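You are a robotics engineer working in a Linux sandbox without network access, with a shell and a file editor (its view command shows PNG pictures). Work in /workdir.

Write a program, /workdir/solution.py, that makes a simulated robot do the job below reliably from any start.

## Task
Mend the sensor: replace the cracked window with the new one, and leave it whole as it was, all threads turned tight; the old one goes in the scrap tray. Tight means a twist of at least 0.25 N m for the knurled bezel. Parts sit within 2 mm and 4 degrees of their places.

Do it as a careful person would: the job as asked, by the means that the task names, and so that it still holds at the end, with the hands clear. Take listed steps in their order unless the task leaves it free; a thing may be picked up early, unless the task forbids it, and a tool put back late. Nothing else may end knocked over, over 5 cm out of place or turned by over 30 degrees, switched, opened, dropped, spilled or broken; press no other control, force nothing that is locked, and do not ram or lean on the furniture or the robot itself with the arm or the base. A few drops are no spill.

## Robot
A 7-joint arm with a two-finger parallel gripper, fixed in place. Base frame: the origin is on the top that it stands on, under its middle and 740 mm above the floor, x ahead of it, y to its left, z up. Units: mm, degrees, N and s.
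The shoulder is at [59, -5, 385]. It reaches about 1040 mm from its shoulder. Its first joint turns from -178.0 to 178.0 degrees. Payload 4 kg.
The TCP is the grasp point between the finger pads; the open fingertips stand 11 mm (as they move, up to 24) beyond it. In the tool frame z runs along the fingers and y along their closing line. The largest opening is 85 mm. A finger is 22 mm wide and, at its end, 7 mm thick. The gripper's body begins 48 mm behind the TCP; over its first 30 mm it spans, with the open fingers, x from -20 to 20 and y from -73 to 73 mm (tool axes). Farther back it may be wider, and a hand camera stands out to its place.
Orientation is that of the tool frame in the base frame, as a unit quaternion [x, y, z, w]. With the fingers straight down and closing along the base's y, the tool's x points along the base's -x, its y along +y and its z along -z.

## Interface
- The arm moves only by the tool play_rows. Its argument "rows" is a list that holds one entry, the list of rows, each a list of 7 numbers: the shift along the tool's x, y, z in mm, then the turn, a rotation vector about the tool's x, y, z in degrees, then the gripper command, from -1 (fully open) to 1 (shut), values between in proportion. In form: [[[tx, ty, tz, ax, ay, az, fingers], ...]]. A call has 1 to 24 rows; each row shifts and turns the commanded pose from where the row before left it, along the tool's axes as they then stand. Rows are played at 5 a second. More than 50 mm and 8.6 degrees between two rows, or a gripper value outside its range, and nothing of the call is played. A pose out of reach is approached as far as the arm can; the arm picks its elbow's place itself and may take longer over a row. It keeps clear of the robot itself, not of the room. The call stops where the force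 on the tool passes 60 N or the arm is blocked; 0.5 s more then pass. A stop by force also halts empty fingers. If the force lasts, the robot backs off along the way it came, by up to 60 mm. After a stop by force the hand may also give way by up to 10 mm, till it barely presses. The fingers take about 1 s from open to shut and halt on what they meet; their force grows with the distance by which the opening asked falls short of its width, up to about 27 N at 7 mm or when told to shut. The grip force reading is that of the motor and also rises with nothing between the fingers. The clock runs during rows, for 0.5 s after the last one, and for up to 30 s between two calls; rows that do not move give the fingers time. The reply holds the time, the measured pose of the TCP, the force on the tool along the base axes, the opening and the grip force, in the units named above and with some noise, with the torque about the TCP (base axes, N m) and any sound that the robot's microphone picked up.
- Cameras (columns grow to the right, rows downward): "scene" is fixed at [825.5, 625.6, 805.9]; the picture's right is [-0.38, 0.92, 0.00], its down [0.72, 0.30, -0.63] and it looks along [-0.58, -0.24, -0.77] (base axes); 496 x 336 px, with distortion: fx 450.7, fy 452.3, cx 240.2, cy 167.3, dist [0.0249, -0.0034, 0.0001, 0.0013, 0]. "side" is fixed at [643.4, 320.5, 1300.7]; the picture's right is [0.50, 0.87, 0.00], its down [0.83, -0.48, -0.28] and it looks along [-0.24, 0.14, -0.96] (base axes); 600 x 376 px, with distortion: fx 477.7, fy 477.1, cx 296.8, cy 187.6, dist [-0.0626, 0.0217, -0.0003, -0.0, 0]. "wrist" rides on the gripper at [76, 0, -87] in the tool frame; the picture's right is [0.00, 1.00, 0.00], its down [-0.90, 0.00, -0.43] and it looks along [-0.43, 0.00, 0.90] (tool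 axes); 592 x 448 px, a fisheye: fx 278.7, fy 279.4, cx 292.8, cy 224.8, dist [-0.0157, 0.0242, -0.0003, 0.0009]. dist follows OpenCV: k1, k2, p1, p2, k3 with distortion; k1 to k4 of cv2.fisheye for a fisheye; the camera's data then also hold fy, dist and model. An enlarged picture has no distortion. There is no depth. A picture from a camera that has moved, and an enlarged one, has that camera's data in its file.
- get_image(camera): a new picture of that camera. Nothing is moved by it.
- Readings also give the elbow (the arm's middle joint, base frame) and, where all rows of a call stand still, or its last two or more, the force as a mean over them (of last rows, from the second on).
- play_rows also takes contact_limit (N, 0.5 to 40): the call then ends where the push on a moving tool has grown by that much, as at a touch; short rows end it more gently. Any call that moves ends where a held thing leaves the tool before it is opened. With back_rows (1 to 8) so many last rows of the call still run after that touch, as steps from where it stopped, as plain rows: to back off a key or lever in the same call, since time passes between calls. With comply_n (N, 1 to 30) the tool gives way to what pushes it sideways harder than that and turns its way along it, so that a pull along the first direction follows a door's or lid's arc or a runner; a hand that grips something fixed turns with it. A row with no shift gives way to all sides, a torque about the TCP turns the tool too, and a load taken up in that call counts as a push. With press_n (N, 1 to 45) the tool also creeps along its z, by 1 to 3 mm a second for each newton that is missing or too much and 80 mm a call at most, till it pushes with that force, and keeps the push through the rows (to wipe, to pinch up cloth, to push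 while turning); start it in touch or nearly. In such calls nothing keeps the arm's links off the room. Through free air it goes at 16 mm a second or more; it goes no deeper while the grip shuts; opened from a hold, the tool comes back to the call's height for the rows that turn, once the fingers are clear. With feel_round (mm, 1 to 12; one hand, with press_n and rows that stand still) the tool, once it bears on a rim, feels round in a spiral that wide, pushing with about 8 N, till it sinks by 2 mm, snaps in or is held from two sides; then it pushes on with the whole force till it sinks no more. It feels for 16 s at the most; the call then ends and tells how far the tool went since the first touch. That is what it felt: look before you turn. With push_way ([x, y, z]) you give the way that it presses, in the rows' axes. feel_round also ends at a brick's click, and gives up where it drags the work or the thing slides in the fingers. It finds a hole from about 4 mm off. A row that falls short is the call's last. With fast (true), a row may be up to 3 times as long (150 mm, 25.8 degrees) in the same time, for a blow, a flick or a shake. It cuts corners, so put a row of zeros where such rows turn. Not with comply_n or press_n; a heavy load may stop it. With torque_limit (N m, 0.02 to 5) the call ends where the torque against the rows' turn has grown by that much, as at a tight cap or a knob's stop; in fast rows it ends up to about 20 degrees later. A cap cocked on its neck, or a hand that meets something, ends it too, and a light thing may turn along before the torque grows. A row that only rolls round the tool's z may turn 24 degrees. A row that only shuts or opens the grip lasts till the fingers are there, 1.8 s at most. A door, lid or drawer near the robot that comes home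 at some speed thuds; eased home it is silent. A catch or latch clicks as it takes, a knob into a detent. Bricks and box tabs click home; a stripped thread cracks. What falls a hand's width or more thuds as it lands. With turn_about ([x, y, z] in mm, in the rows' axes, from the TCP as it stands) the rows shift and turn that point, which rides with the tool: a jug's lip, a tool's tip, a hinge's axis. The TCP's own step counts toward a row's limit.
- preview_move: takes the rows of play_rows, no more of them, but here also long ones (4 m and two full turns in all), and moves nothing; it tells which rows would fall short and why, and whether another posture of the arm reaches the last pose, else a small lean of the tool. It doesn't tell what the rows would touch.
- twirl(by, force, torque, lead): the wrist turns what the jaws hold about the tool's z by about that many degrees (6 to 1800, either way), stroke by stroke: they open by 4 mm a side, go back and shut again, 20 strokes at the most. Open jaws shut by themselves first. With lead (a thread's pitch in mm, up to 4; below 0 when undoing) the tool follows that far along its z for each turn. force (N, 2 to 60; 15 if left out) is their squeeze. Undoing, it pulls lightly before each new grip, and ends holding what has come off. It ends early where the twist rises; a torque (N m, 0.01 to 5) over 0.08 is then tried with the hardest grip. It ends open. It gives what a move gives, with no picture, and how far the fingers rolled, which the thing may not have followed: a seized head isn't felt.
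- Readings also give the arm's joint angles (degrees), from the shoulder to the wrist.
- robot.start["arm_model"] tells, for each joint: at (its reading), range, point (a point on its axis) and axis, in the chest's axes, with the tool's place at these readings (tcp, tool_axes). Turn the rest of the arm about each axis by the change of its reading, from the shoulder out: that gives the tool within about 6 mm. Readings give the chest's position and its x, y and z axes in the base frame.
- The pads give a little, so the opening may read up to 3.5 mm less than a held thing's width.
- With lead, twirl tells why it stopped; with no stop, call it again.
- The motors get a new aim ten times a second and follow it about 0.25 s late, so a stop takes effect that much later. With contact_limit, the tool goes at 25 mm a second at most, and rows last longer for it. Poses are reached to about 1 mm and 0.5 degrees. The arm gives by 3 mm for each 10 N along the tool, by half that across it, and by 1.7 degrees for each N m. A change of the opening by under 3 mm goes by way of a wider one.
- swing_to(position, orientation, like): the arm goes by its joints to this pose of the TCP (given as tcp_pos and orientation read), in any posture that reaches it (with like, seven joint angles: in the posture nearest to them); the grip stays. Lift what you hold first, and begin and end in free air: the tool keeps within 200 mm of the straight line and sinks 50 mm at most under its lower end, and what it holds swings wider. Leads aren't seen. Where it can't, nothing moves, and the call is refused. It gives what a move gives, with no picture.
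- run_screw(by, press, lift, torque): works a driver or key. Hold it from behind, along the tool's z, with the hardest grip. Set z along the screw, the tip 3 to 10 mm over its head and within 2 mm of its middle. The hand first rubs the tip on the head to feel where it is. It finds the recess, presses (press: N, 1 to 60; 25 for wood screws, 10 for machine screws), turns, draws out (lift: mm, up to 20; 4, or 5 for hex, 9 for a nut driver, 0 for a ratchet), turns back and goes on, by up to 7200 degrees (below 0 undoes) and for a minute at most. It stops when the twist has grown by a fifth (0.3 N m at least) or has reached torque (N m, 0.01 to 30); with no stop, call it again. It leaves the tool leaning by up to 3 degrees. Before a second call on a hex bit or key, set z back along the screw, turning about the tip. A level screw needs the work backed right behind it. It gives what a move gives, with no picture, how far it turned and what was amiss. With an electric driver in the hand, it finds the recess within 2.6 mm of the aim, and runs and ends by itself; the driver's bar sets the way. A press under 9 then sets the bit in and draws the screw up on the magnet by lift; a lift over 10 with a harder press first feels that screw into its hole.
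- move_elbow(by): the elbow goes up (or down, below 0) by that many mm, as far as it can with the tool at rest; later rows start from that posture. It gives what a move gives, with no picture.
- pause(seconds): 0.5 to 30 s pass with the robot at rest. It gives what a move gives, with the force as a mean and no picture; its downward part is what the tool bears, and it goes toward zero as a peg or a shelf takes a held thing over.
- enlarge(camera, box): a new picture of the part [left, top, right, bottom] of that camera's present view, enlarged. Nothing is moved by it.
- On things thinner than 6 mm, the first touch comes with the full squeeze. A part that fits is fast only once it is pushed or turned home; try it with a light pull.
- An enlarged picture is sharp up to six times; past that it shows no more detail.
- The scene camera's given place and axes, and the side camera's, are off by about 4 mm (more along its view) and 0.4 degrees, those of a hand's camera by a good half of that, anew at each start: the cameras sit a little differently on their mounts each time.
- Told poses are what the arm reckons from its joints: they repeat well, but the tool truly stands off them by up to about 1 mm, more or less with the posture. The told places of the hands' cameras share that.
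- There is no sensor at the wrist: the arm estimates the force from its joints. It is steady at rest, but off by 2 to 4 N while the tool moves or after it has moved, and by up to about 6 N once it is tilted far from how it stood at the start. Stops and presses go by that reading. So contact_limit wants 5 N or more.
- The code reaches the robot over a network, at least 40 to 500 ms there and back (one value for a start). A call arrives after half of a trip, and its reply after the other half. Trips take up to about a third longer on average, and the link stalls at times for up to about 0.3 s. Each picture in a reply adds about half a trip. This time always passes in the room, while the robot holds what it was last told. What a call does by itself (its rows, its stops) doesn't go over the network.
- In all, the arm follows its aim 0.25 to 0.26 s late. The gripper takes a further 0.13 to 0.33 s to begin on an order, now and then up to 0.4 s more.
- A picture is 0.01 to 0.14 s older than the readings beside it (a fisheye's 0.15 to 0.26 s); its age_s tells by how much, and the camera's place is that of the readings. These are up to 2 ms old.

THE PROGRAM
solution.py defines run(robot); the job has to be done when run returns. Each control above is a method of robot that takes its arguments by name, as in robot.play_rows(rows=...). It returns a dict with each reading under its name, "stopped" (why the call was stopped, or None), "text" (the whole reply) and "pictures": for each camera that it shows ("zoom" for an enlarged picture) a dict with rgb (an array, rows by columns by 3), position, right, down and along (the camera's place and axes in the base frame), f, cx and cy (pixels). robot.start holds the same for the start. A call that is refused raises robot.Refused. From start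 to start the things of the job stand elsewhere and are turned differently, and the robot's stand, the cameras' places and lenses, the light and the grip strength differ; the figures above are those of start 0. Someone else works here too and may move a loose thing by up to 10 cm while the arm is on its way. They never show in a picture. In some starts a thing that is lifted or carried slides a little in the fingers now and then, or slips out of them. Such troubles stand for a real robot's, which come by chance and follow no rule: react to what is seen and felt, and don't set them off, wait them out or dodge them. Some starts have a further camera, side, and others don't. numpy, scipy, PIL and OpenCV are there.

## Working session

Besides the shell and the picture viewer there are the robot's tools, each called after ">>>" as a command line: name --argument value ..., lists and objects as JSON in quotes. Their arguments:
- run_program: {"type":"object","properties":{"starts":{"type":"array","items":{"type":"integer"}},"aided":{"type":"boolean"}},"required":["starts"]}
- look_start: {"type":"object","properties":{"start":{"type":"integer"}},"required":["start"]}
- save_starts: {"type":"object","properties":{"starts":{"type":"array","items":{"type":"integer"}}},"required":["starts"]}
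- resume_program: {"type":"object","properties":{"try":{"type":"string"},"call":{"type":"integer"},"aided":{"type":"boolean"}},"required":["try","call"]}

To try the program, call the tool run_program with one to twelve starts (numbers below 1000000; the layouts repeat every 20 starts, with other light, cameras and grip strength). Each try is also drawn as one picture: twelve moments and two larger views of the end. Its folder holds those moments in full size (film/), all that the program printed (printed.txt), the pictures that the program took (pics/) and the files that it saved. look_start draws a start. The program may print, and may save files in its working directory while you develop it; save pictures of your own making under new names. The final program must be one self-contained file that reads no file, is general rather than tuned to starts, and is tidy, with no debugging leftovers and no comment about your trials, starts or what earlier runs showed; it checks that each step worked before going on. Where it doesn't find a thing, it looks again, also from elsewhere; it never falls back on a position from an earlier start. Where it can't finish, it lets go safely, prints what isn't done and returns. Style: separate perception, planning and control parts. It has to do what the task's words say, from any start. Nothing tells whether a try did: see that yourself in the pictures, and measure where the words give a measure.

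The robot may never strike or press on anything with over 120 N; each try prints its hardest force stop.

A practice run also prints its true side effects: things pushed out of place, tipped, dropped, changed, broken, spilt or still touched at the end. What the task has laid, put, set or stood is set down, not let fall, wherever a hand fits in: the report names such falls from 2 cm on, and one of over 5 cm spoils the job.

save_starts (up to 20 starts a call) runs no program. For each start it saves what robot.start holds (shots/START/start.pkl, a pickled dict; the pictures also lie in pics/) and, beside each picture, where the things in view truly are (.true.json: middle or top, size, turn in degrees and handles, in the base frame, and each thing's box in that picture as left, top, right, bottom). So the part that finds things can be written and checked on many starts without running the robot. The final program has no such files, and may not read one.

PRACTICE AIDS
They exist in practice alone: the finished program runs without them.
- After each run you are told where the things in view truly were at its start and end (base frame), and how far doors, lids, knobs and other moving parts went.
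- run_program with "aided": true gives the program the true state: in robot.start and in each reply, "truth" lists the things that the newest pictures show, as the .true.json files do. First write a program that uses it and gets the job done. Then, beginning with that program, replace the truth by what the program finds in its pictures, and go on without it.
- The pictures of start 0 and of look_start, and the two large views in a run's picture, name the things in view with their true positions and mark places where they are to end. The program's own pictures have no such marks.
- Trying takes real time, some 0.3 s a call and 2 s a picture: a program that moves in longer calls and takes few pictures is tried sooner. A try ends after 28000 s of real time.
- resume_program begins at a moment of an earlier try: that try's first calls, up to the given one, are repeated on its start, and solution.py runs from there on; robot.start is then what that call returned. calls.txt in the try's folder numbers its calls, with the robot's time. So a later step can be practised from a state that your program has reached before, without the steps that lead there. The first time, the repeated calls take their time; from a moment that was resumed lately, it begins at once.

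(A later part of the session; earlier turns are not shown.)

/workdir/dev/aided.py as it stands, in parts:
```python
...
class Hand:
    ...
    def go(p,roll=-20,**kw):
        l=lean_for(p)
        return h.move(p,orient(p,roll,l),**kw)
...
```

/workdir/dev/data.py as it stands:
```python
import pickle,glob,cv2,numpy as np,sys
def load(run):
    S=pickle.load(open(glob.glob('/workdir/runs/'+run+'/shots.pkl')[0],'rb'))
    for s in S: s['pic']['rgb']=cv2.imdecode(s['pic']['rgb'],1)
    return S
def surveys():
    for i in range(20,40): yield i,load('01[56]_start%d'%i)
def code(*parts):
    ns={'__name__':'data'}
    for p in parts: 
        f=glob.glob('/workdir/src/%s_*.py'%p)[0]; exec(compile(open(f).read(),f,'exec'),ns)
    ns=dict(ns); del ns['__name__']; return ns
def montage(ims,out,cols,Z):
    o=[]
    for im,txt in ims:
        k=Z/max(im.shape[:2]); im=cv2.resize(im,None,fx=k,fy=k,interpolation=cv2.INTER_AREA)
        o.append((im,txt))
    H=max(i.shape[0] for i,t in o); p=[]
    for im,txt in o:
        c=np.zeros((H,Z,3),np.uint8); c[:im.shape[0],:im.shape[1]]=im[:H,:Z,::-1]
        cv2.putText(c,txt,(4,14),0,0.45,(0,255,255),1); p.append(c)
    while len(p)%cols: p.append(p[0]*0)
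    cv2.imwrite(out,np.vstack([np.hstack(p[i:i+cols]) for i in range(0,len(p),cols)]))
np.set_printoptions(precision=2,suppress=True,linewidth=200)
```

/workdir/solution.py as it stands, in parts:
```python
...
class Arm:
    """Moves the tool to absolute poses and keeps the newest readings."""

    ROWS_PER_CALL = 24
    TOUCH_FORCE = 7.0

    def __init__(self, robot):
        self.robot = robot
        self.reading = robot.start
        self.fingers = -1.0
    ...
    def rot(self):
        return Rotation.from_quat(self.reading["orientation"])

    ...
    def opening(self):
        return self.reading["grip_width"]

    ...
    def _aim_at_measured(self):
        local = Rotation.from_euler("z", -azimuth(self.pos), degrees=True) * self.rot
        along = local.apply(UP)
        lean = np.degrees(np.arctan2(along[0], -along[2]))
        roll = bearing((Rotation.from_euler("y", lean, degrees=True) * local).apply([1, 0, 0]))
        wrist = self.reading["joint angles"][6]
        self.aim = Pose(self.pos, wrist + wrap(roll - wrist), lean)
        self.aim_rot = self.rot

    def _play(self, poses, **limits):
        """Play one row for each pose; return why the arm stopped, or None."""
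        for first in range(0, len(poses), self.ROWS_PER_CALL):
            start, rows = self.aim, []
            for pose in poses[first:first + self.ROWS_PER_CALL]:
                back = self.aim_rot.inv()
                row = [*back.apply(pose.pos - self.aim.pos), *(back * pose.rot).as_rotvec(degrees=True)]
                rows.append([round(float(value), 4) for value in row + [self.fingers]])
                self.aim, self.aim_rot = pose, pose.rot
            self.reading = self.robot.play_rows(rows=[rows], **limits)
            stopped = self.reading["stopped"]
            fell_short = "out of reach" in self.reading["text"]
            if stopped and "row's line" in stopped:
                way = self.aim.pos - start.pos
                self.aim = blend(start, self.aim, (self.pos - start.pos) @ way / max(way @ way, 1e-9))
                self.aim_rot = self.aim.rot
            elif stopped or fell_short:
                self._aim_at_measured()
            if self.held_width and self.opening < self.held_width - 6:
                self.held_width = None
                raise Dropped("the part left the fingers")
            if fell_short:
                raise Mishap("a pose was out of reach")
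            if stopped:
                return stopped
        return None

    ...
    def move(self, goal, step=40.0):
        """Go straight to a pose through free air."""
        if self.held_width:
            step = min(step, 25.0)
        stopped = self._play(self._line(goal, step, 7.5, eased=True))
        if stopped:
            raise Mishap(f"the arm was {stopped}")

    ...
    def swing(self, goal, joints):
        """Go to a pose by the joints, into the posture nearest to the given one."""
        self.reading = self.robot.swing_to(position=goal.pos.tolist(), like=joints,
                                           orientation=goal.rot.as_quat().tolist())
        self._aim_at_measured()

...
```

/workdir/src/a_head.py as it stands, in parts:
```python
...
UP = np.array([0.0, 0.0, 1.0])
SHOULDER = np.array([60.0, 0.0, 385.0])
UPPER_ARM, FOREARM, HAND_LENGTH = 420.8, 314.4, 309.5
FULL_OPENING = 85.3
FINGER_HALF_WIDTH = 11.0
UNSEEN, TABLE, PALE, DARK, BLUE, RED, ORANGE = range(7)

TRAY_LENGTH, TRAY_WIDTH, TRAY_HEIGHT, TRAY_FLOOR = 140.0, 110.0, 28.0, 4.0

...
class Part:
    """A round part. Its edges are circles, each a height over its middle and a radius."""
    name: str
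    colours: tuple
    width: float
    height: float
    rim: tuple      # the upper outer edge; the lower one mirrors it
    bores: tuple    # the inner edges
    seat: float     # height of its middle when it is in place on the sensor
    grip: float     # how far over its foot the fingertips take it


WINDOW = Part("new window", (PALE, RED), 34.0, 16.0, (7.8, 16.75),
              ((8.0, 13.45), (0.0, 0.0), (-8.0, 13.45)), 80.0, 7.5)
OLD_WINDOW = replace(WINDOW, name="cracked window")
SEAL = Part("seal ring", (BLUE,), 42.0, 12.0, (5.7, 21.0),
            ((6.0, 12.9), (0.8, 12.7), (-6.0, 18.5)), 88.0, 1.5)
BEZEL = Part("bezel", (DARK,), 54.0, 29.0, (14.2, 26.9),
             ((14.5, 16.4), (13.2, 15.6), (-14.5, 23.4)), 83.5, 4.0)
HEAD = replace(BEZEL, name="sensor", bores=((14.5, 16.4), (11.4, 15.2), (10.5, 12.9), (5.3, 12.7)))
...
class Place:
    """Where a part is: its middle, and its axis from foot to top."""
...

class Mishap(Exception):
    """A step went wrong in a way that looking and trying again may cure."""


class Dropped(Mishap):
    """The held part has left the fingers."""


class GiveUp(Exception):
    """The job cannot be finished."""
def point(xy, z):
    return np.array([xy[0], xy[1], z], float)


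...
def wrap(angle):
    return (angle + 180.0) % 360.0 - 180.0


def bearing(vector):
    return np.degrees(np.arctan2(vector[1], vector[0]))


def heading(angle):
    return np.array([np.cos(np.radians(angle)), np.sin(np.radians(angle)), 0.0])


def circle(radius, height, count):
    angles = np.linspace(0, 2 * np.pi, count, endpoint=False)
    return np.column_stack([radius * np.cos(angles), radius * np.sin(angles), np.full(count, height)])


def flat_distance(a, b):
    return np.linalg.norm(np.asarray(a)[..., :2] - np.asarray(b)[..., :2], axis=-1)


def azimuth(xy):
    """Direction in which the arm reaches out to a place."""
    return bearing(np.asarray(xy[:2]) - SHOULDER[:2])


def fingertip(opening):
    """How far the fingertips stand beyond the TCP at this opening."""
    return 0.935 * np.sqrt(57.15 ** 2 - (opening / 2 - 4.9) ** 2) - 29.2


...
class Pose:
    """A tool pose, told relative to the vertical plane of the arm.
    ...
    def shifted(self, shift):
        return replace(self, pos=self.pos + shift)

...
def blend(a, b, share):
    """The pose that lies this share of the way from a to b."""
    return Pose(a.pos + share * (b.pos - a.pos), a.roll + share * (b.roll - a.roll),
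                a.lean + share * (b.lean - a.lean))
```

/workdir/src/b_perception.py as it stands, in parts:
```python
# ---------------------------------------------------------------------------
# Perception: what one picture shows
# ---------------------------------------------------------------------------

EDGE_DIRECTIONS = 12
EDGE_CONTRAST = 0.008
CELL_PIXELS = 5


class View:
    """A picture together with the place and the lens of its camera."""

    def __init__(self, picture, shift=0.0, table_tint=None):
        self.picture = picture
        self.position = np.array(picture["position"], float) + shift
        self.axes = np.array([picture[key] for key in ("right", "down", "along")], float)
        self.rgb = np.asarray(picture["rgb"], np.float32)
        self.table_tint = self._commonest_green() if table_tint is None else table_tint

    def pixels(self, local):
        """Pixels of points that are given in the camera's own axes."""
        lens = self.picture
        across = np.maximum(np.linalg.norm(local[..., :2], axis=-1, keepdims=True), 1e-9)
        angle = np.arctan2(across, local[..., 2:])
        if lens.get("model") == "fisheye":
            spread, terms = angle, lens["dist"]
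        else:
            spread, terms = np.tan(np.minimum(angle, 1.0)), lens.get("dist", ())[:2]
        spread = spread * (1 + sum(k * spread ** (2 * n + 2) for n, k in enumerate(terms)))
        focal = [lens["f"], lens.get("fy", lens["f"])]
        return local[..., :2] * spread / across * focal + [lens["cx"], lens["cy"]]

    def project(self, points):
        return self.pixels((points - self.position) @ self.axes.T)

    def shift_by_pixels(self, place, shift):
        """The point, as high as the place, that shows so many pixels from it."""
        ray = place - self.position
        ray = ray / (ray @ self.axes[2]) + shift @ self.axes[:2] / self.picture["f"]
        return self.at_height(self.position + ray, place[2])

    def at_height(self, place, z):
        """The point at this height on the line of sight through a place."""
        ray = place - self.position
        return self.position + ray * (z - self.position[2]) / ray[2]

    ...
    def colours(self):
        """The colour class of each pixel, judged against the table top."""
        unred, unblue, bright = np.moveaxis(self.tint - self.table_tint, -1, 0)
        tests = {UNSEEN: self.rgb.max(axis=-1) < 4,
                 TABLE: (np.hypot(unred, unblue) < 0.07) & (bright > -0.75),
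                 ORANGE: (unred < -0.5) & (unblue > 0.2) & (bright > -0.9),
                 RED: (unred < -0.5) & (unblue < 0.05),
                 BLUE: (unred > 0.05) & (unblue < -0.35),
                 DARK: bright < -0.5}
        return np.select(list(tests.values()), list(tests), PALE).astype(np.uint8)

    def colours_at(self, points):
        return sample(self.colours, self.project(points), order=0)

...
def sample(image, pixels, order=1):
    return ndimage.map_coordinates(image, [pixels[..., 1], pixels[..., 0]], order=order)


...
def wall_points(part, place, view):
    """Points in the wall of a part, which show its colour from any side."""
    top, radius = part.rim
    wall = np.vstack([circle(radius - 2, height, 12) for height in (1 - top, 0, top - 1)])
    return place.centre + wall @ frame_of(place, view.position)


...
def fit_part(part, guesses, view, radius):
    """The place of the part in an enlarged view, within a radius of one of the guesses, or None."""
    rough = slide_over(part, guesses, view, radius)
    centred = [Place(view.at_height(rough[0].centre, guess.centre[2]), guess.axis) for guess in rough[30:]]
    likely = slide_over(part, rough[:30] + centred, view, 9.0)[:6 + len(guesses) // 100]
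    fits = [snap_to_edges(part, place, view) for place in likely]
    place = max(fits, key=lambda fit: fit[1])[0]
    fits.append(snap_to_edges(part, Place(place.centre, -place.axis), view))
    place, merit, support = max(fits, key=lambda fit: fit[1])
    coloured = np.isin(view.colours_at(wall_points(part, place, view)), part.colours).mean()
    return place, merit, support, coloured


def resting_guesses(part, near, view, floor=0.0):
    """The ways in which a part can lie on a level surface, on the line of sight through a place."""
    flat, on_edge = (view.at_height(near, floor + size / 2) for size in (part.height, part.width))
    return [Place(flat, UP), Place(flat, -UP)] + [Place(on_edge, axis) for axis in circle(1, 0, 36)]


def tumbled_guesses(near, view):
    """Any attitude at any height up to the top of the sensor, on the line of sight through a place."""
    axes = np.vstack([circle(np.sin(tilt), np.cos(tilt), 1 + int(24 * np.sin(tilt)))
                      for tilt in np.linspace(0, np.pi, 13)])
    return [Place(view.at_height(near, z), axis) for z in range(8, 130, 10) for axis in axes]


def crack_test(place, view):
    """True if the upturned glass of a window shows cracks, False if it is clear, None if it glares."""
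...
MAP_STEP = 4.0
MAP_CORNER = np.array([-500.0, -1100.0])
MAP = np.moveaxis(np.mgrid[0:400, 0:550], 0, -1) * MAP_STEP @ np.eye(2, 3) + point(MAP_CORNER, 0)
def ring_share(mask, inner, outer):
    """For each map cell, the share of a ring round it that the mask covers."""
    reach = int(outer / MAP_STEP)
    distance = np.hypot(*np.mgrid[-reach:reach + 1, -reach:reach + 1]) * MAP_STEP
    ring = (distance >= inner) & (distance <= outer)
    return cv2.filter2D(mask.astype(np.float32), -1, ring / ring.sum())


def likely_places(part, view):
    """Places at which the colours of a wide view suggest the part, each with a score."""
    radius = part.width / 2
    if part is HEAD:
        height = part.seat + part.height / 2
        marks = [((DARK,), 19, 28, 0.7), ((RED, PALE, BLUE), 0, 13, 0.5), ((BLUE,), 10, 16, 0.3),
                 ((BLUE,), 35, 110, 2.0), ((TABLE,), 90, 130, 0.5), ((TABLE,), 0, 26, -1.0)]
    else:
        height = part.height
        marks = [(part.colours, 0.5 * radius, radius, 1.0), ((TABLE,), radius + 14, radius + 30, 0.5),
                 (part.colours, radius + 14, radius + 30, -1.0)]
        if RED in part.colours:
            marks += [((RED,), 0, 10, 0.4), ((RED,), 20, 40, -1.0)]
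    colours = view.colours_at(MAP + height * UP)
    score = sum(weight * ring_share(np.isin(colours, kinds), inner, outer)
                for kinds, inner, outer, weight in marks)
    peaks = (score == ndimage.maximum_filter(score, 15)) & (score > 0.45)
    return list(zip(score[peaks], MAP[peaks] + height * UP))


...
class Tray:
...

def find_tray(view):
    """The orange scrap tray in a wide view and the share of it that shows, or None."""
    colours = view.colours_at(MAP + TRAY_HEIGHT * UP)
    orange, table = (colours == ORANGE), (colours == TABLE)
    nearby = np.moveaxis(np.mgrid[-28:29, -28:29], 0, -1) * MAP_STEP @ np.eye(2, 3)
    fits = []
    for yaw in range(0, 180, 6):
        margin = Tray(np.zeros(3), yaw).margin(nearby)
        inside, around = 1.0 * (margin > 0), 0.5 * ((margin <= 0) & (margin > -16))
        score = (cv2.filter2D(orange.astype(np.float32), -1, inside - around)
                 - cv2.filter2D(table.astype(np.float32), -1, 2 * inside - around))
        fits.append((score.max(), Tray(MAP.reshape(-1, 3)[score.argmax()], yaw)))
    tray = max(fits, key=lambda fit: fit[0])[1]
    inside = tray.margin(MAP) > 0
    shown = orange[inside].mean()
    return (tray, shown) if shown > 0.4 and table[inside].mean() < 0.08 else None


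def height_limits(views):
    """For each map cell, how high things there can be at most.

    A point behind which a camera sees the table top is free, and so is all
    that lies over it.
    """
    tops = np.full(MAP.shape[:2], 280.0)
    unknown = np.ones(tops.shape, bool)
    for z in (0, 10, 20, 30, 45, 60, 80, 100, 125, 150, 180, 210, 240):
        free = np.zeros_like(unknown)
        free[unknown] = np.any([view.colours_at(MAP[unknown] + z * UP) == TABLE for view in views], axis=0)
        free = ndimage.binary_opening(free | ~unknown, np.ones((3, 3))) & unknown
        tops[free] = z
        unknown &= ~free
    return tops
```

```bash
cd /workdir && python3 - <<'EOF'
f='src/b_perception.py'; s=open(f).read()
s=s.replace("(bright > -0.9),","(bright > -1.4),")
s=s.replace("((RED, PALE, BLUE), 0, 13, 0.5)","((RED, PALE), 0, 13, 0.7)")
a=s.index("def find_tray(view):"); b=s.index("def height_limits")
s=s[:a]+'''def find_tray(view):
    """The orange scrap tray, if a wide view shows most of it; else None."""
    share = ring_share(view.colours_at(MAP) == ORANGE, 0, TRAY_WIDTH / 2)
    nearby = np.moveaxis(np.mgrid[-45:46, -45:46], 0, -1) * MAP_STEP @ np.eye(2, 3)
    cells = nearby + MAP.reshape(-1, 3)[share.argmax()]
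    colours = view.colours_at(cells + 0.75 * TRAY_HEIGHT * UP)
    orange, table = 1.0 * (colours == ORANGE), 1.0 * (colours == TABLE)
    fits = []
    for yaw in range(0, 180, 5):
        margin = Tray(np.zeros(3), yaw).margin(nearby)
        inside, around = 1.0 * (margin > 0), 0.5 * ((margin <= 0) & (margin > -16))
        score = cv2.filter2D(orange, -1, inside - around) - cv2.filter2D(table, -1, 2 * inside - around)
        fits.append((score.max(), Tray(cells.reshape(-1, 3)[score.argmax()], yaw)))
    tray = max(fits, key=lambda fit: fit[0])[1]
    inside = tray.margin(cells) > 0
    return tray if orange[inside].mean() > 0.6 and table[inside].mean() < 0.08 else None


'''+s[b:]
s=s.replace('''    place, merit, support = max(fits, key=lambda fit: fit[1])
    coloured = np.isin(view.colours_at(wall_points(part, place, view)), part.colours).mean()
    return place, merit, support, coloured
''','''    place, _, support = max(fits, key=lambda fit: fit[1])
    coloured = np.isin(view.colours_at(wall_points(part, place, view)), part.colours).mean()
    DEBUG("fit", part.name, place.centre, place.axis, support, coloured)
    if support < 0.52 or coloured < 0.55:
        return None
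    return Place(place.centre, -place.axis) if part.reversible and place.axis[2] < 0 else place
''')
s=s.replace('''def resting_guesses(part, near, view, floor=0.0):
    """The ways in which a part can lie on a level surface, on the line of sight through a place."""
    flat, on_edge = (view.at_height(near, floor + size / 2)''','''def resting_guesses(part, near, view):
    """The ways in which a part can lie on the table, on the line of sight through a place."""
    flat, on_edge = (view.at_height(near, size / 2)''')
s+='''# ---------------------------------------------------------------------------
# Perception: taking pictures
# ---------------------------------------------------------------------------

class Eyes:
    """Takes pictures and finds parts in them; moves nothing."""

    def __init__(self, robot, arm):
        self.robot, self.arm = robot, arm
        self.latest = {name: View(picture) for name, picture in robot.start["pictures"].items()}
        self.fixed_cameras = [name for name in self.latest if name != "wrist"]
        wrist, back = self.latest["wrist"], arm.rot.inv()
        self.mount, self.mount_axes = back.apply(wrist.position - arm.pos), back.apply(wrist.axes)
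        self.mount_error = np.zeros(3)

    def _shift(self, camera):
        return self.arm.rot.apply(self.mount_error) if camera == "wrist" else 0.0

    def wide(self, camera="wrist"):
        picture = self.robot.get_image(camera=camera)["pictures"][camera]
        self.latest[camera] = View(picture, self._shift(camera))
        return self.latest[camera]

    def close(self, centre, radius, camera="wrist"):
        """An enlarged view of all within a radius of a point, or None if that is out of sight."""
        wide = self.latest[camera]
        if camera == "wrist":
            local = self.mount_axes @ (self.arm.rot.inv().apply(centre - self.arm.pos) - self.mount)
        else:
            local = wide.axes @ (centre - wide.position)
        size, middle = np.array(wide.rgb.shape[1::-1]), wide.pixels(local)
        if (middle < 0).any() or (middle > size).any():
            return None
        half = min(round(wide.picture["f"] * radius / np.linalg.norm(local)), size.min() // 2)
        middle = np.clip(np.rint(middle), half, size - half)
        box = [int(edge) for edge in (*(middle - half), *(middle + half))]
        picture = self.robot.enlarge(camera=camera, box=box)["pictures"]["zoom"]
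        return View(picture, self._shift(camera), wide.table_tint)

    def measure(self, part, expected):
        """The place of a part that lies within a few mm of the expected one, or None."""
        view = self.close(expected.centre, 45.0)
        return view and fit_part(part, [expected], view, 10.0)

    def sight(self, part, near, camera="wrist"):
        """The place of a part that lies near a point in any attitude, or None; and the view."""
        view = self.close(near.centre, 65.0, camera)
        if view is None:
            return None, None
        if part is HEAD:
            return fit_part(part, [near], view, 40.0), view
        place = fit_part(part, [near] + resting_guesses(part, near.centre, view), view, 40.0)
        if place is None or not lies_square(part, place, view):
            place = fit_part(part, tumbled_guesses(near.centre, view), view, 40.0) or place
        return place, view

    def in_hand(self, part, expected):
        """The place of the held part in the tool's axes, given the expected one, or None."""
        pos, rot = self.arm.pos, self.arm.rot
        centre = pos + rot.apply(expected.centre)
        view = self.close(centre, 50.0)
        guesses = [Place(view.at_height(centre, centre[2] + sag),
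                         (rot * Rotation.from_euler("y", swivel, degrees=True)).apply(expected.axis))
                   for sag in (0, -5, -10, 5) for swivel in range(-50, 51, 10)]
        place = fit_part(part, guesses, view, 20.0)
        return place and Place(rot.inv().apply(place.centre - pos), rot.inv().apply(place.axis))

    def calibrate(self, sightings):
        """Learn how the hand camera sits from sightings of the closed sensor, each a tool turn and a
        point; give the middle of the bezel and the worst disagreement."""
        terms = np.vstack([np.hstack([np.eye(3, 2), -rot.as_matrix()]) for rot, _ in sightings])
        seen = np.concatenate([centre - HEAD.seat * UP for _, centre in sightings])
        answer = np.linalg.lstsq(terms, seen, rcond=None)[0]
        self.mount_error = self.mount_error + answer[2:]
        return point(answer, HEAD.seat), np.abs(terms @ answer - seen).max()


def lies_square(part, place, view):
    """Whether a part lies flat or on edge on the table, or flat at the height of its seat."""
    slack = 0.025 * np.linalg.norm(place.centre - view.position)
    if place.tilt < 5 and abs(place.centre[2] - part.seat) < slack:
        return True
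    return abs((place.tilt + 45) % 90 - 45) < 5 and abs(lowest(part, place)) < slack


'''
open(f,'w').write(s)
f='src/a_head.py'; s=open(f).read()
s=s.replace('''    grip: float     # how far over its foot the fingertips take it
''','''    grip: float     # how far over its foot the fingertips take it
    reversible: bool = False
''').replace("80.0, 7.5)","80.0, 7.5, reversible=True)")
s=s.replace('''TRAY_LENGTH, TRAY_WIDTH''','''THREAD_PITCH, THREAD_TURNS = 1.5, 3.0
THREAD_LENGTH = THREAD_PITCH * THREAD_TURNS
SENSOR_TIERS = ((32.0, 98.0), (64.0, 68.0), (110.0, 36.0))  # radius and greatest height within it
TRAY_LENGTH, TRAY_WIDTH''')
s=s.replace('''class Mishap(Exception):''','''def lowest(part, place):
    """Height of the lowest point of a part."""
    tilt = np.radians(place.tilt)
    return place.centre[2] - (part.height * abs(np.cos(tilt)) + part.width * np.sin(tilt)) / 2


class Mishap(Exception):''')
s=s.replace('''class Dropped(Mishap):
    """The held part has left the fingers."""


''','')
open(f,'w').write(s)
EOF
cat > src/c_planning.py <<'EOF'
# ---------------------------------------------------------------------------
# Planning: reach, grasps, free places and routes
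# ---------------------------------------------------------------------------

HOVER = 50.0
FINGER_ROOM = 18.0
TRAVEL_HEIGHTS = (140.0, 200.0, 260.0, 320.0)
LOOKOUT_HEIGHT = 340.0
LEAN_IN, LEAN_OUT = -30.0, 60.0


def posture(pose):
    """Joint angles that reach a pose with the elbow up, or None if it is out of reach."""
    wrist = pose.pos - pose.rot.apply(HAND_LENGTH * UP) - SHOULDER
    span = np.linalg.norm(wrist)
    if not 252 < span < 708:
        return None
    elbow = np.degrees(np.arccos((span ** 2 - UPPER_ARM ** 2 - FOREARM ** 2) / (2 * UPPER_ARM * FOREARM)))
    shoulder = np.degrees(np.arccos(wrist[2] / span)
                          - np.arccos((UPPER_ARM ** 2 + span ** 2 - FOREARM ** 2) / (2 * UPPER_ARM * span)))
    bend = 180 - shoulder - elbow - pose.lean
    joints = [azimuth(pose.pos), shoulder, 0, elbow, 0, bend, pose.roll]
    return [float(joint) for joint in joints] if abs(bend) < 112 else None


def within_reach(pose):
    """The pose, with the least change of lean that lets the arm reach it."""
    for change in sorted(range(-60, 61, 3), key=abs):
        leaned = replace(pose, lean=pose.lean + change)
        if posture(leaned):
            return leaned
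    raise Mishap("a place is out of reach")


def can_work_at(pose):
    return bool(posture(pose) and posture(pose.shifted(HOVER * UP)))


def hand_points(opening):
    """Points on the underside of the hand, in the tool's axes."""
    half, tip = opening / 2, fingertip(opening)
    finger = [(half, tip), (half + 7, tip), (half + 20, tip - 25), (min(half + 32, 73), -38), (68, -62)]
    return np.vstack([[(x, side * y, z) for y, z in finger for side in (1, -1) for x in (-11, 0, 11)],
                      [(x, y, -68) for x in (55, 80, 105) for y in (-25, 0, 25)],
                      circle(20, -48, 4), *(circle(46, z, 8) for z in (-100, -170, -240, -310))])


def grasp_pose(part, place, roll=0.0, lean=0.0):
    """The tool pose in which the fingers take a part across its width."""
    foot = lowest(part, place)
    level = min((0.0, TRAY_FLOOR, part.seat - part.height / 2), key=lambda z: abs(z - foot))
    rise = level - foot if abs(level - foot) < 2.0 or foot < 0 else 0.0
    depth = part.height / 2 - part.grip
    if lean or 8 < place.tilt < 172:
        depth = max(depth, 5.0)
    along = Pose(place.centre, roll, lean).rot.apply(UP)
    tips = place.centre + rise * UP + depth * along
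    tips[2] = max(tips[2], foot + rise + 1.5 + FINGER_HALF_WIDTH * abs(np.sin(np.radians(lean))))
    return Pose(tips - fingertip(part.width) * along, roll, lean)


def pose_for(held, centre, lean):
    """The tool pose that brings the middle of the held part to a point."""
    return Pose(centre - Pose(centre, 0.0, lean).rot.apply(held.centre), 0.0, lean)


def landing_pose(part, held, spot, lean):
    """The tool pose in which the held part, or else a fingertip, comes down on a spot."""
    pose = pose_for(held, spot, lean)
    corners = [(x, 0, fingertip(part.width)) for x in (FINGER_HALF_WIDTH, -FINGER_HALF_WIDTH)]
    low = min(lowest(part, Place(spot, pose.rot.apply(held.axis))), *(pose.pos + pose.rot.apply(corners))[:, 2])
    return pose.shifted((spot[2] - low) * UP)


def upright_lean(held):
    """The lean of the tool at which the held part is upright."""
    return np.degrees(np.arctan2(held.axis[0], -held.axis[2]))


def resting_lean(held):
    """The lean at which the held part can be set down, upright if that can be reached."""
    lean = upright_lean(held)
    if not LEAN_IN - 12 < lean < LEAN_OUT + 12:
        lean = (lean - LEAN_IN) % 90 + LEAN_IN
    return 0.0 if abs(lean) < 3 else float(np.clip(lean, LEAN_IN, LEAN_OUT))


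class Workspace:
    """A map of how high things stand on the table, and the plans that depend on it."""

    MARGINS = ((0, 20.0), (8, 4.0), (24, 1.0))  # distance kept and the cost of each point within it

    def __init__(self, tops, sensor, tray):
        self.sensor = sensor
        distance = flat_distance(MAP, sensor)
        self.tops = np.minimum(tops, np.select([distance < radius for radius, _ in SENSOR_TIERS],
                                               [top for _, top in SENSOR_TIERS], np.inf))
        if tray:
            self.tops[tray.margin(MAP) > -12] = TRAY_HEIGHT
            self.tops[tray.margin(MAP) > 12] = TRAY_FLOOR
        self.layers = self._widened(self.tops)

    def _widened(self, tops):
        sizes = [2 * int(margin / MAP_STEP) + 1 for margin, _ in self.MARGINS]
        return [cv2.dilate(tops, cv2.getStructuringElement(cv2.MORPH_ELLIPSE, (size, size))) for size in sizes]

    def _without(self, part, place):
        own = flat_distance(MAP, place.centre) < part.width / 2 + 6
        return self._widened(np.where(own & (self.tops < 150), 0.0, self.tops))

    def mark(self, part, centre):
        covered = flat_distance(MAP, centre) < part.width / 2
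        self.tops[covered] = np.maximum(self.tops[covered], part.height)
        self.layers = self._widened(self.tops)

    def crowding(self, pose, opening, layers=None):
        """How near the hand comes to things in a pose; zero if it is well clear."""
        points = pose.pos + pose.rot.apply(hand_points(opening))
        cells = ((points[:, :2] - MAP_CORNER) / MAP_STEP)[:, ::-1]
        return sum(cost * (sample(tops, cells, order=0) > np.maximum(points[:, 2], 0)).sum()
                   for tops, (_, cost) in zip(layers or self.layers, self.MARGINS))

    def grasp(self, part, place):
        """The reachable grasp of a part that keeps the hand clearest of other things."""
        if 8 < place.tilt < 172:
            across = bearing(place.axis) - azimuth(place.centre)
            turns = [(wrap(across + flip), lean) for flip in (0, 180) for lean in range(-10, 21, 5)]
        else:
            turns = [(roll, 0) for roll in range(-150, 151, 15)] + [(0, lean) for lean in range(-30, 61, 5)]
        layers = self._without(part, place)
        poses = [grasp_pose(part, place, roll, lean) for roll, lean in turns if abs(roll) < 170]
        poses = [pose for pose in poses if can_work_at(pose)
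                 and self.crowding(pose.at_height(TRAVEL_HEIGHTS[0]), FULL_OPENING, layers) < 100]
        if not poses:
            raise Mishap(f"the hand cannot get at the {part.name}")
        return min(poses, key=lambda pose: self.crowding(pose, part.width + FINGER_ROOM, layers)
                   + 0.02 * abs(pose.roll) + (12 + 0.1 * abs(pose.lean)) * bool(pose.lean))

    def quarter_turn(self, part, place):
        """A grasp, and a lean to set down with, that tip a part toward upright where it lies; or None."""
        outward = heading(azimuth(place.centre))
        facing = place.axis @ outward
        if lowest(part, place) > 3 or (place.tilt < 172 and abs(facing) < 0.985):
            return None
        way = -1 if facing < -0.5 else 1
        taken = replace(place, centre=place.centre + 3 * way * outward)
        poses = [grasp_pose(part, taken, 0.0, lean) for lean in (LEAN_IN, LEAN_OUT)[::way]]
        layers = self._without(part, place)
        if all(can_work_at(pose) and self.crowding(pose, FULL_OPENING, layers) < 5 for pose in poses):
            return poses[0], poses[1].lean
        return None

    def free_spot(self, part, leans):
        """A clear spot near the sensor at and around which the hand can work with these leans."""
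        room = ndimage.distance_transform_edt(self.tops == 0)[::3, ::3] * MAP_STEP
        spots, room = MAP[::3, ::3][room > 60], room[room > 60]
        for spot in spots[np.argsort(flat_distance(spots, self.sensor) - 1.5 * np.minimum(room, 100))]:
            outward = heading(azimuth(spot))
            poses = (grasp_pose(part, Place(spot + shift * outward, UP), 0.0, lean)
                     for lean in leans for shift in (-12, 12))
            if all(can_work_at(pose) and not self.crowding(pose, FULL_OPENING) for pose in poses):
                return spot
        raise Mishap(f"there is no free spot for the {part.name}")

    def route(self, start, goal):
        """Poses that lead from the start to the goal, as low as things on the way allow."""
        if flat_distance(start.pos, goal.pos) < 12 and abs(start.roll - goal.roll) < 20:
            if abs(start.lean - goal.lean) < 10 or abs(start.pos[2] - goal.pos[2]) < HOVER:
                return [goal]
        allowed = max(self.crowding(end, FULL_OPENING) for end in (start, goal))
        for height in TRAVEL_HEIGHTS:
            up, over = (within_reach(end.at_height(max(height, end.pos[2]))) for end in (start, goal))
            way = [blend(up, over, share) for share in np.linspace(0, 1, 25)]
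            if all(self.crowding(pose, FULL_OPENING) <= min(allowed, 19) for pose in way):
                break
        return [up, over, goal]


EOF
cat > src/d_control.py <<'EOF'
# ---------------------------------------------------------------------------
# Control: the arm and the gripper
# ---------------------------------------------------------------------------

class Arm:
    """Moves the tool to absolute poses and keeps the newest readings."""

    ROWS_PER_CALL = 24
    TOUCH_FORCE = 7.0

    def __init__(self, robot):
        self.robot = robot
        self.reading = robot.start
        self.fingers = -1.0
        self.held_width = None
        self._aim_at_measured()

    @property
    def pos(self):
        return np.array(self.reading["tcp_pos"], float)

    @property
    def rot(self):
        return Rotation.from_quat(self.reading["orientation"])

    @property
    def opening(self):
        return self.reading["grip_width"]

    def _aim_at_measured(self):
        local = Rotation.from_euler("z", -azimuth(self.pos), degrees=True) * self.rot
        along = local.apply(UP)
        lean = np.degrees(np.arctan2(along[0], -along[2]))
        roll = bearing((Rotation.from_euler("y", lean, degrees=True) * local).apply([1, 0, 0]))
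        wrist = self.reading["joint angles"][6]
        self.aim = Pose(self.pos, wrist + wrap(roll - wrist), lean)
        self.sent_pos, self.sent_rot = self.pos, self.rot

    def _row_to(self, pose):
        """The row that leads from the sum of all earlier rows to a pose."""
        back = self.sent_rot.inv()
        shift = back.apply(pose.pos - self.sent_pos).round(1)
        turn = (back * pose.rot).as_rotvec(degrees=True).round(1)
        if abs(turn[2]) > 8.0:
            turn[:2] = 0.0
        self.sent_pos = self.sent_pos + self.sent_rot.apply(shift)
        self.sent_rot = self.sent_rot * Rotation.from_rotvec(turn, degrees=True)
        self.aim = pose
        return [*shift.tolist(), *turn.tolist(), self.fingers]

    def _play(self, poses, **limits):
        """Play one row for each pose; give the reason if the arm stopped on the way."""
        for first in range(0, len(poses), self.ROWS_PER_CALL):
            start = self.aim
            rows = [self._row_to(pose) for pose in poses[first:first + self.ROWS_PER_CALL]]
            self.reading = self.robot.play_rows(rows=[rows], **limits)
            stopped = self.reading["stopped"]
            fell_short = "out of reach" in self.reading["text"]
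            if stopped and "row's line" in stopped:
                way = self.aim.pos - start.pos
                self.aim = blend(start, self.aim, (self.pos - start.pos) @ way / max(way @ way, 1e-9))
                self.sent_pos = self.aim.pos
            elif stopped or fell_short:
                self._aim_at_measured()
            if self.held_width and self.opening < self.held_width - 6:
                self.held_width = None
                raise Mishap("a part slipped out of the fingers")
            if fell_short:
                raise Mishap("a pose was out of reach")
            if stopped:
                return stopped
        return None

    @staticmethod
    def _line(start, goal, step, turn, eased=False):
        """Poses from the start to the goal, at most so many mm and degrees apart."""
        angle = (abs(goal.roll - start.roll) + abs(goal.lean - start.lean)
                 + 1.4 * abs(wrap(azimuth(goal.pos) - azimuth(start.pos))))
        rows = max(np.linalg.norm(goal.pos - start.pos) / step, angle / turn) * (1.5 if eased else 1)
        shares = np.linspace(0, 1, max(int(np.ceil(rows)), 1) + 1)[1:]
        if eased:
            shares = shares ** 2 * (3 - 2 * shares)
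        return [blend(start, goal, share) for share in shares]

    def move(self, *goals):
        """Go through free air, straight from one pose to the next, and come to rest."""
        step = 25.0 if self.held_width else 40.0
        poses = [pose for start, goal in zip((self.aim, *goals), goals)
                 for pose in self._line(start, goal, step, 7.5, eased=True)]
        stopped = self._play(poses + [goals[-1]])
        if stopped:
            raise Mishap(f"the arm was {stopped}")

    def feel(self, height, step=3.0, force=TOUCH_FORCE):
        """Go slowly up or down to a height; tell whether something was met on the way."""
        return bool(self._play(self._line(self.aim, self.aim.at_height(height), step, 4.0), contact_limit=force))

    def roll_to(self, roll, pitch=0.0, turn=20.0, **limits):
        """Turn about the tool's axis, following a thread of this pitch; tell whether a limit ended it."""
        goal = replace(self.aim.shifted((roll - self.aim.roll) / 360 * pitch * UP), roll=roll)
        return bool(self._play([self.aim, *self._line(self.aim, goal, 5.0, turn), goal], **limits))

    def rest(self, rows):
        self._play([self.aim] * rows)

    def settle(self, tolerance=0.35):
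        """Take out what the tool is off its aim at the end of a move."""
        for _ in range(4):
            miss = self.pos - self.aim.pos
            if np.linalg.norm(miss * [1, 1, 0.5]) < tolerance:
                break
            self.sent_pos = self.sent_pos + 0.7 * miss
            self.rest(1)

    def swing(self, goal, joints):
        """Go to a pose by the joints, into the posture nearest to the given one."""
        try:
            self.reading = self.robot.swing_to(position=goal.pos.tolist(), like=joints,
                                               orientation=goal.rot.as_quat().tolist())
            self._aim_at_measured()
        except self.robot.Refused:
            pass
        self.move(goal)

    def open(self, width=FULL_OPENING):
        self.held_width = None
        self.fingers = float(np.clip(1 - 2 * width / FULL_OPENING, -1, 1))
        self.rest(2)

    def shut_on(self, width):
        """Shut the fingers with full force on something of this width."""
        self.fingers = 1.0
        self.rest(3)
        if not -4.0 < self.opening - width < 2.5:
            self.open(width + FINGER_ROOM)
            raise Mishap("the fingers did not get hold of the part")
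        self.held_width = width


EOF
cat > src/e_job.py <<'EOF'
# ---------------------------------------------------------------------------
# The job: finding things
# ---------------------------------------------------------------------------

class Scout:
    """Moves the hand camera about and keeps track of where things are."""

    def __init__(self, arm, eyes):
        self.arm, self.eyes = arm, eyes
        self.sensor = self.tray = self.space = None
        self.places = {}

    def travel(self, goal):
        self.arm.move(*(self.space.route(self.arm.aim, goal) if self.space else [goal]))

    def seat_of(self, part):
        return Place(point(self.sensor, part.seat), UP)

    def find_sensor(self):
        """Find the sensor in the pictures at hand, or else from other lookouts, and go over it."""
        self.arm.move(self.arm.aim.at_height(LOOKOUT_HEIGHT + 40))
        for direction in (None, 20, 80, -40, -100):
            if direction is not None:
                lookout = Pose(point(SHOULDER + 450 * heading(direction), LOOKOUT_HEIGHT))
                self.arm.swing(lookout, posture(lookout))
            for camera in ["wrist", *self.eyes.fixed_cameras]:
                head = self._pick_out(HEAD, camera, self.eyes.wide(camera), 2)
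                if head:
                    self.sensor = head.centre
                    lookout = Pose(point(self.sensor, LOOKOUT_HEIGHT))
                    self.arm.swing(lookout, posture(lookout))
                    return
        raise GiveUp("the sensor was not found")

    def measure_sensor(self):
        """Find the sensor's axis, and how the hand camera sits, by looking from three sides."""
        self.arm.open()
        for height, rolls in ((HEAD.seat + 80, [120]), (HEAD.seat + 32, [120, 0, -120])):
            self.travel(Pose(point(self.sensor, height), rolls[0]))
            sightings = []
            for roll in rolls:
                self.arm.roll_to(roll)
                head = self.eyes.measure(HEAD, self.seat_of(HEAD))
                if head is None:
                    raise Mishap("the bezel was not recognised from close by")
                sightings.append((self.arm.rot, head.centre))
            self.sensor = sightings[0][1]
        self.sensor, disagreement = self.eyes.calibrate(sightings)
        DEBUG("CAL", self.sensor, self.eyes.mount_error, disagreement)
        if disagreement > 1.5:
            raise Mishap("the views of the sensor disagree")
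        self.places.update({part: self.seat_of(part) for part in (BEZEL, SEAL, OLD_WINDOW)})

    def survey(self, wanted=None, tries=1, over=None):
        """Look over the table from high up: map it, find the tray and look for a wanted part."""
        self.travel(within_reach(Pose(point(self.sensor if over is None else over, LOOKOUT_HEIGHT), -90.0)))
        self.arm.open()
        views, trays = [], []
        for roll, cameras in ((-90, ["wrist"]), (0, ["wrist"]), (90, ["wrist", *self.eyes.fixed_cameras])):
            self.arm.roll_to(roll)
            for camera in cameras:
                views.append(self.eyes.wide(camera))
                trays.append(find_tray(views[-1]))
                if wanted and wanted not in self.places:
                    self._note(wanted, self._pick_out(wanted, camera, views[-1], tries))
        self.tray = next(filter(None, trays), None)
        self.space = Workspace(height_limits(views), self.sensor, self.tray)

    def lookouts(self):
        """Places to look from: over the sensor first, then round it."""
        direction = azimuth(self.sensor)
        return [self.sensor] + [SHOULDER + reach * heading(direction + side)
                                for reach, side in ((620, 0), (450, -35), (450, 35), (300, 0))]

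    def _note(self, part, place):
        if place:
            self.places[part] = place
        else:
            self.places.pop(part, None)

    def _is_twin(self, part, centre):
        """Whether the other window is known to be at this point."""
        twin = self.places.get({WINDOW: OLD_WINDOW, OLD_WINDOW: WINDOW}.get(part))
        return twin is not None and np.linalg.norm(twin.centre - centre) < 25

    def _pick_out(self, part, camera, view, tries):
        """Enlarge the likeliest places in a wide view until one shows the part."""
        likely = [centre for _, centre in sorted(likely_places(part, view), key=lambda entry: -entry[0])
                  if not self._is_twin(part, centre)]
        for centre in likely[:tries]:
            place, close = self.eyes.sight(part, Place(centre - part.height / 2 * UP, UP), camera)
            if place and self._is_real(part, place, close):
                return place
        return None

    def _is_real(self, part, place, view):
        """Tell the part from a printed picture of it, and one window from the other."""
        if part is HEAD:
            seal = view.colours_at(place.centre + circle(14, 10.5, 24)) == BLUE
            return place.tilt < 6 and abs(place.centre[2] - part.seat) < 25 and seal.mean() > 0.25
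        around = view.colours_at(place.centre + circle(part.width / 2 + 20, 0, 24))
        if not np.isin(around, (TABLE, ORANGE)).any() and flat_distance(place.centre, self.sensor) > 80:
            return False
        if lowest(part, place) < -25 or self._is_twin(part, place.centre):
            return False
        return not part.reversible or place.tilt > 15 or crack_test(place, view) in (None, part is OLD_WINDOW)

    def search(self, part):
        """Find a part whose place is not known."""
        self.survey(part)
        for roll in (90, 0, -90):
            if part not in self.places:
                self.travel(Pose(point(self.sensor, TRAVEL_HEIGHTS[1]), roll))
                place, view = self.eyes.sight(part, self.seat_of(part))
                on_sensor = place and self._is_real(part, place, view)
                self._note(part, place if on_sensor else self._pick_out(part, "wrist", self.eyes.wide(), 2))
        for over in self.lookouts():
            if part not in self.places:
                self.survey(part, 3, over)
        if part not in self.places:
            raise GiveUp(f"the {part.name} was not found")

    def inspect(self, part):
        """Bring the open hand over a part and measure its place from there."""
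        for _ in range(6):
            if part not in self.places:
                self.search(part)
            near = self.places.pop(part)
            self.travel(self.space.grasp(part, near).shifted(HOVER * UP))
            if self.arm.opening < part.width + FINGER_ROOM - 3:
                self.arm.open(part.width + FINGER_ROOM)
            place, view = self.eyes.sight(part, near)
            if place and self._is_real(part, place, view):
                self.places[part] = place
                if np.linalg.norm(place.centre - near.centre) < 12:
                    return place
        raise Mishap(f"the {part.name} was not recognised from close by")

    def see_tray(self):
        """Look where the tray is now."""
        for camera in ["wrist", *self.eyes.fixed_cameras]:
            self.tray = find_tray(self.eyes.wide(camera))
            if self.tray:
                return self.tray
        for over in self.lookouts():
            self.travel(Pose(point(over, TRAVEL_HEIGHTS[-1])))
            self.tray = find_tray(self.eyes.wide())
            if self.tray:
                return self.tray
        raise GiveUp("the scrap tray was not found")

    def is_seated(self, part, rise=0.0, slack=2.0):
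        """Look whether a part sits square on the sensor, so much above its final place."""
        seat = Place(point(self.sensor, part.seat + rise), UP)
        for roll in (0, 60):
            self.travel(grasp_pose(part, seat, roll).shifted(35 * UP))
            place = self.eyes.measure(part, seat)
            DEBUG("SEATED", part.name, place and place.centre - seat.centre, place and place.tilt)
            if (place and place.tilt < 4 and flat_distance(place.centre, seat.centre) < 2.5
                    and abs(place.centre[2] - seat.centre[2]) < slack):
                return True
        return False


# ---------------------------------------------------------------------------
# The job: handling the parts
# ---------------------------------------------------------------------------

class Fitter:
    """Carries out the steps of the repair, and mends what goes wrong in them."""

    STROKE = 142.0
    MOST_MISHAPS = 14

    def __init__(self, robot):
        self.arm = Arm(robot)
        self.eyes = Eyes(robot, self.arm)
        self.scout = Scout(self.arm, self.eyes)
        self.part = self.held = None
        self.mishaps = 0

    def persist(self, step, *args):
        """Repeat a step until it works."""
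        while True:
            try:
                return step(*args)
            except Mishap as mishap:
                self.recover(mishap)

    def recover(self, mishap):
        """Empty the hand, back off and map the table anew."""
        self.mishaps += 1
        if self.mishaps > self.MOST_MISHAPS:
            raise GiveUp(str(mishap))
        print(f"Trying again, as {mishap}.")
        self.persist(self.let_go)
        if self.scout.space:
            self.persist(self.scout.survey, self.part)

    def let_go(self):
        """Set down what the hand carries, or else open it, and lift it clear."""
        if self.held and self.arm.held_width:
            self.arm.move(self.arm.aim.shifted(25 * UP))
            self.park()
            return
        self.held = None
        if self.arm.held_width:
            self.arm.open(self.arm.held_width + FINGER_ROOM)
        if self.arm.pos[2] < TRAVEL_HEIGHTS[1]:
            self.arm.move(within_reach(self.arm.aim.shifted(HOVER * UP)))

    def grip(self, part, place, grasp):
        """Take hold of a part from above and lift it off."""
        self.scout.travel(grasp.shifted(HOVER * UP))
        self.arm.open(part.width + FINGER_ROOM)
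        self.arm.settle(0.7)
        if self.arm.feel(grasp.pos[2], step=5.0):
            if self.arm.pos[2] - grasp.pos[2] > part.height - part.grip - 3:
                raise Mishap(f"the fingers met something beside the {part.name}")
            self.arm.move(self.arm.aim.shifted(1.5 * UP))
        self.arm.shut_on(part.width)
        back = self.arm.rot.inv()
        held = Place(back.apply(place.centre - self.arm.pos) * [1, 0, 1], back.apply(place.axis))
        if not self.lift_off(part, held):
            raise Mishap(f"the {part.name} did not come up")

    def lift_off(self, part, held):
        """Pull lightly on the gripped part; tell whether it came."""
        self.part, start = part, self.arm.aim
        place = self.scout.places.pop(part)
        if self.arm.feel(start.pos[2] + 10, force=9.0):
            self.arm.move(start)
            self.scout.places[part] = place
            return False
        self.held = held
        return True

    def release(self):
        """Open the fingers on the part that has been set down, and note its place."""
        pos, rot = self.arm.pos, self.arm.rot
        self.scout.places[self.part] = Place(pos + rot.apply(self.held.centre), rot.apply(self.held.axis))
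        self.held = None
        self.arm.open(self.part.width + FINGER_ROOM)
        self.arm.move(self.arm.aim.shifted(35 * UP))

    def set_down(self, spot, lean):
        """Lower the held part onto a spot until it touches, and let go."""
        self.scout.travel(landing_pose(self.part, self.held, spot, lean).shifted(40 * UP))
        self.held = self.eyes.in_hand(self.part, self.held) or self.held
        landing = landing_pose(self.part, self.held, spot, lean).pos[2]
        self.scout.space.mark(self.part, spot)
        touched = self.arm.feel(landing + 6, step=5.0) or self.arm.feel(landing - 12, step=2.0)
        DEBUG("DOWN", self.part.name, self.held.centre, self.held.axis, touched, self.arm.pos[2] - landing)
        if not touched or self.arm.pos[2] > landing + 7:
            raise Mishap(f"the {self.part.name} did not come down where it should")
        self.release()

    def park(self):
        """Set the held part on a free spot; one with room to tip it over if it cannot be set upright."""
        lean = resting_lean(self.held)
        upright = abs(lean - upright_lean(self.held)) < 20
        leans = {0.0, lean} if upright else {0.0, LEAN_IN, LEAN_OUT}
        self.set_down(self.scout.space.free_spot(self.part, leans), lean)

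    def stand_up(self, part):
        """Get a part to stand upright on the table, within a plain grasp; give its place and that grasp."""
        for _ in range(6):
            place = self.scout.inspect(part)
            grasp = self.scout.space.grasp(part, place)
            if place.tilt < 8 and lowest(part, place) < 2.5 and not grasp.lean:
                return place, grasp
            turn = self.scout.space.quarter_turn(part, place)
            if turn:
                self.grip(part, place, turn[0])
                self.arm.move(turn[0].shifted(30 * UP))
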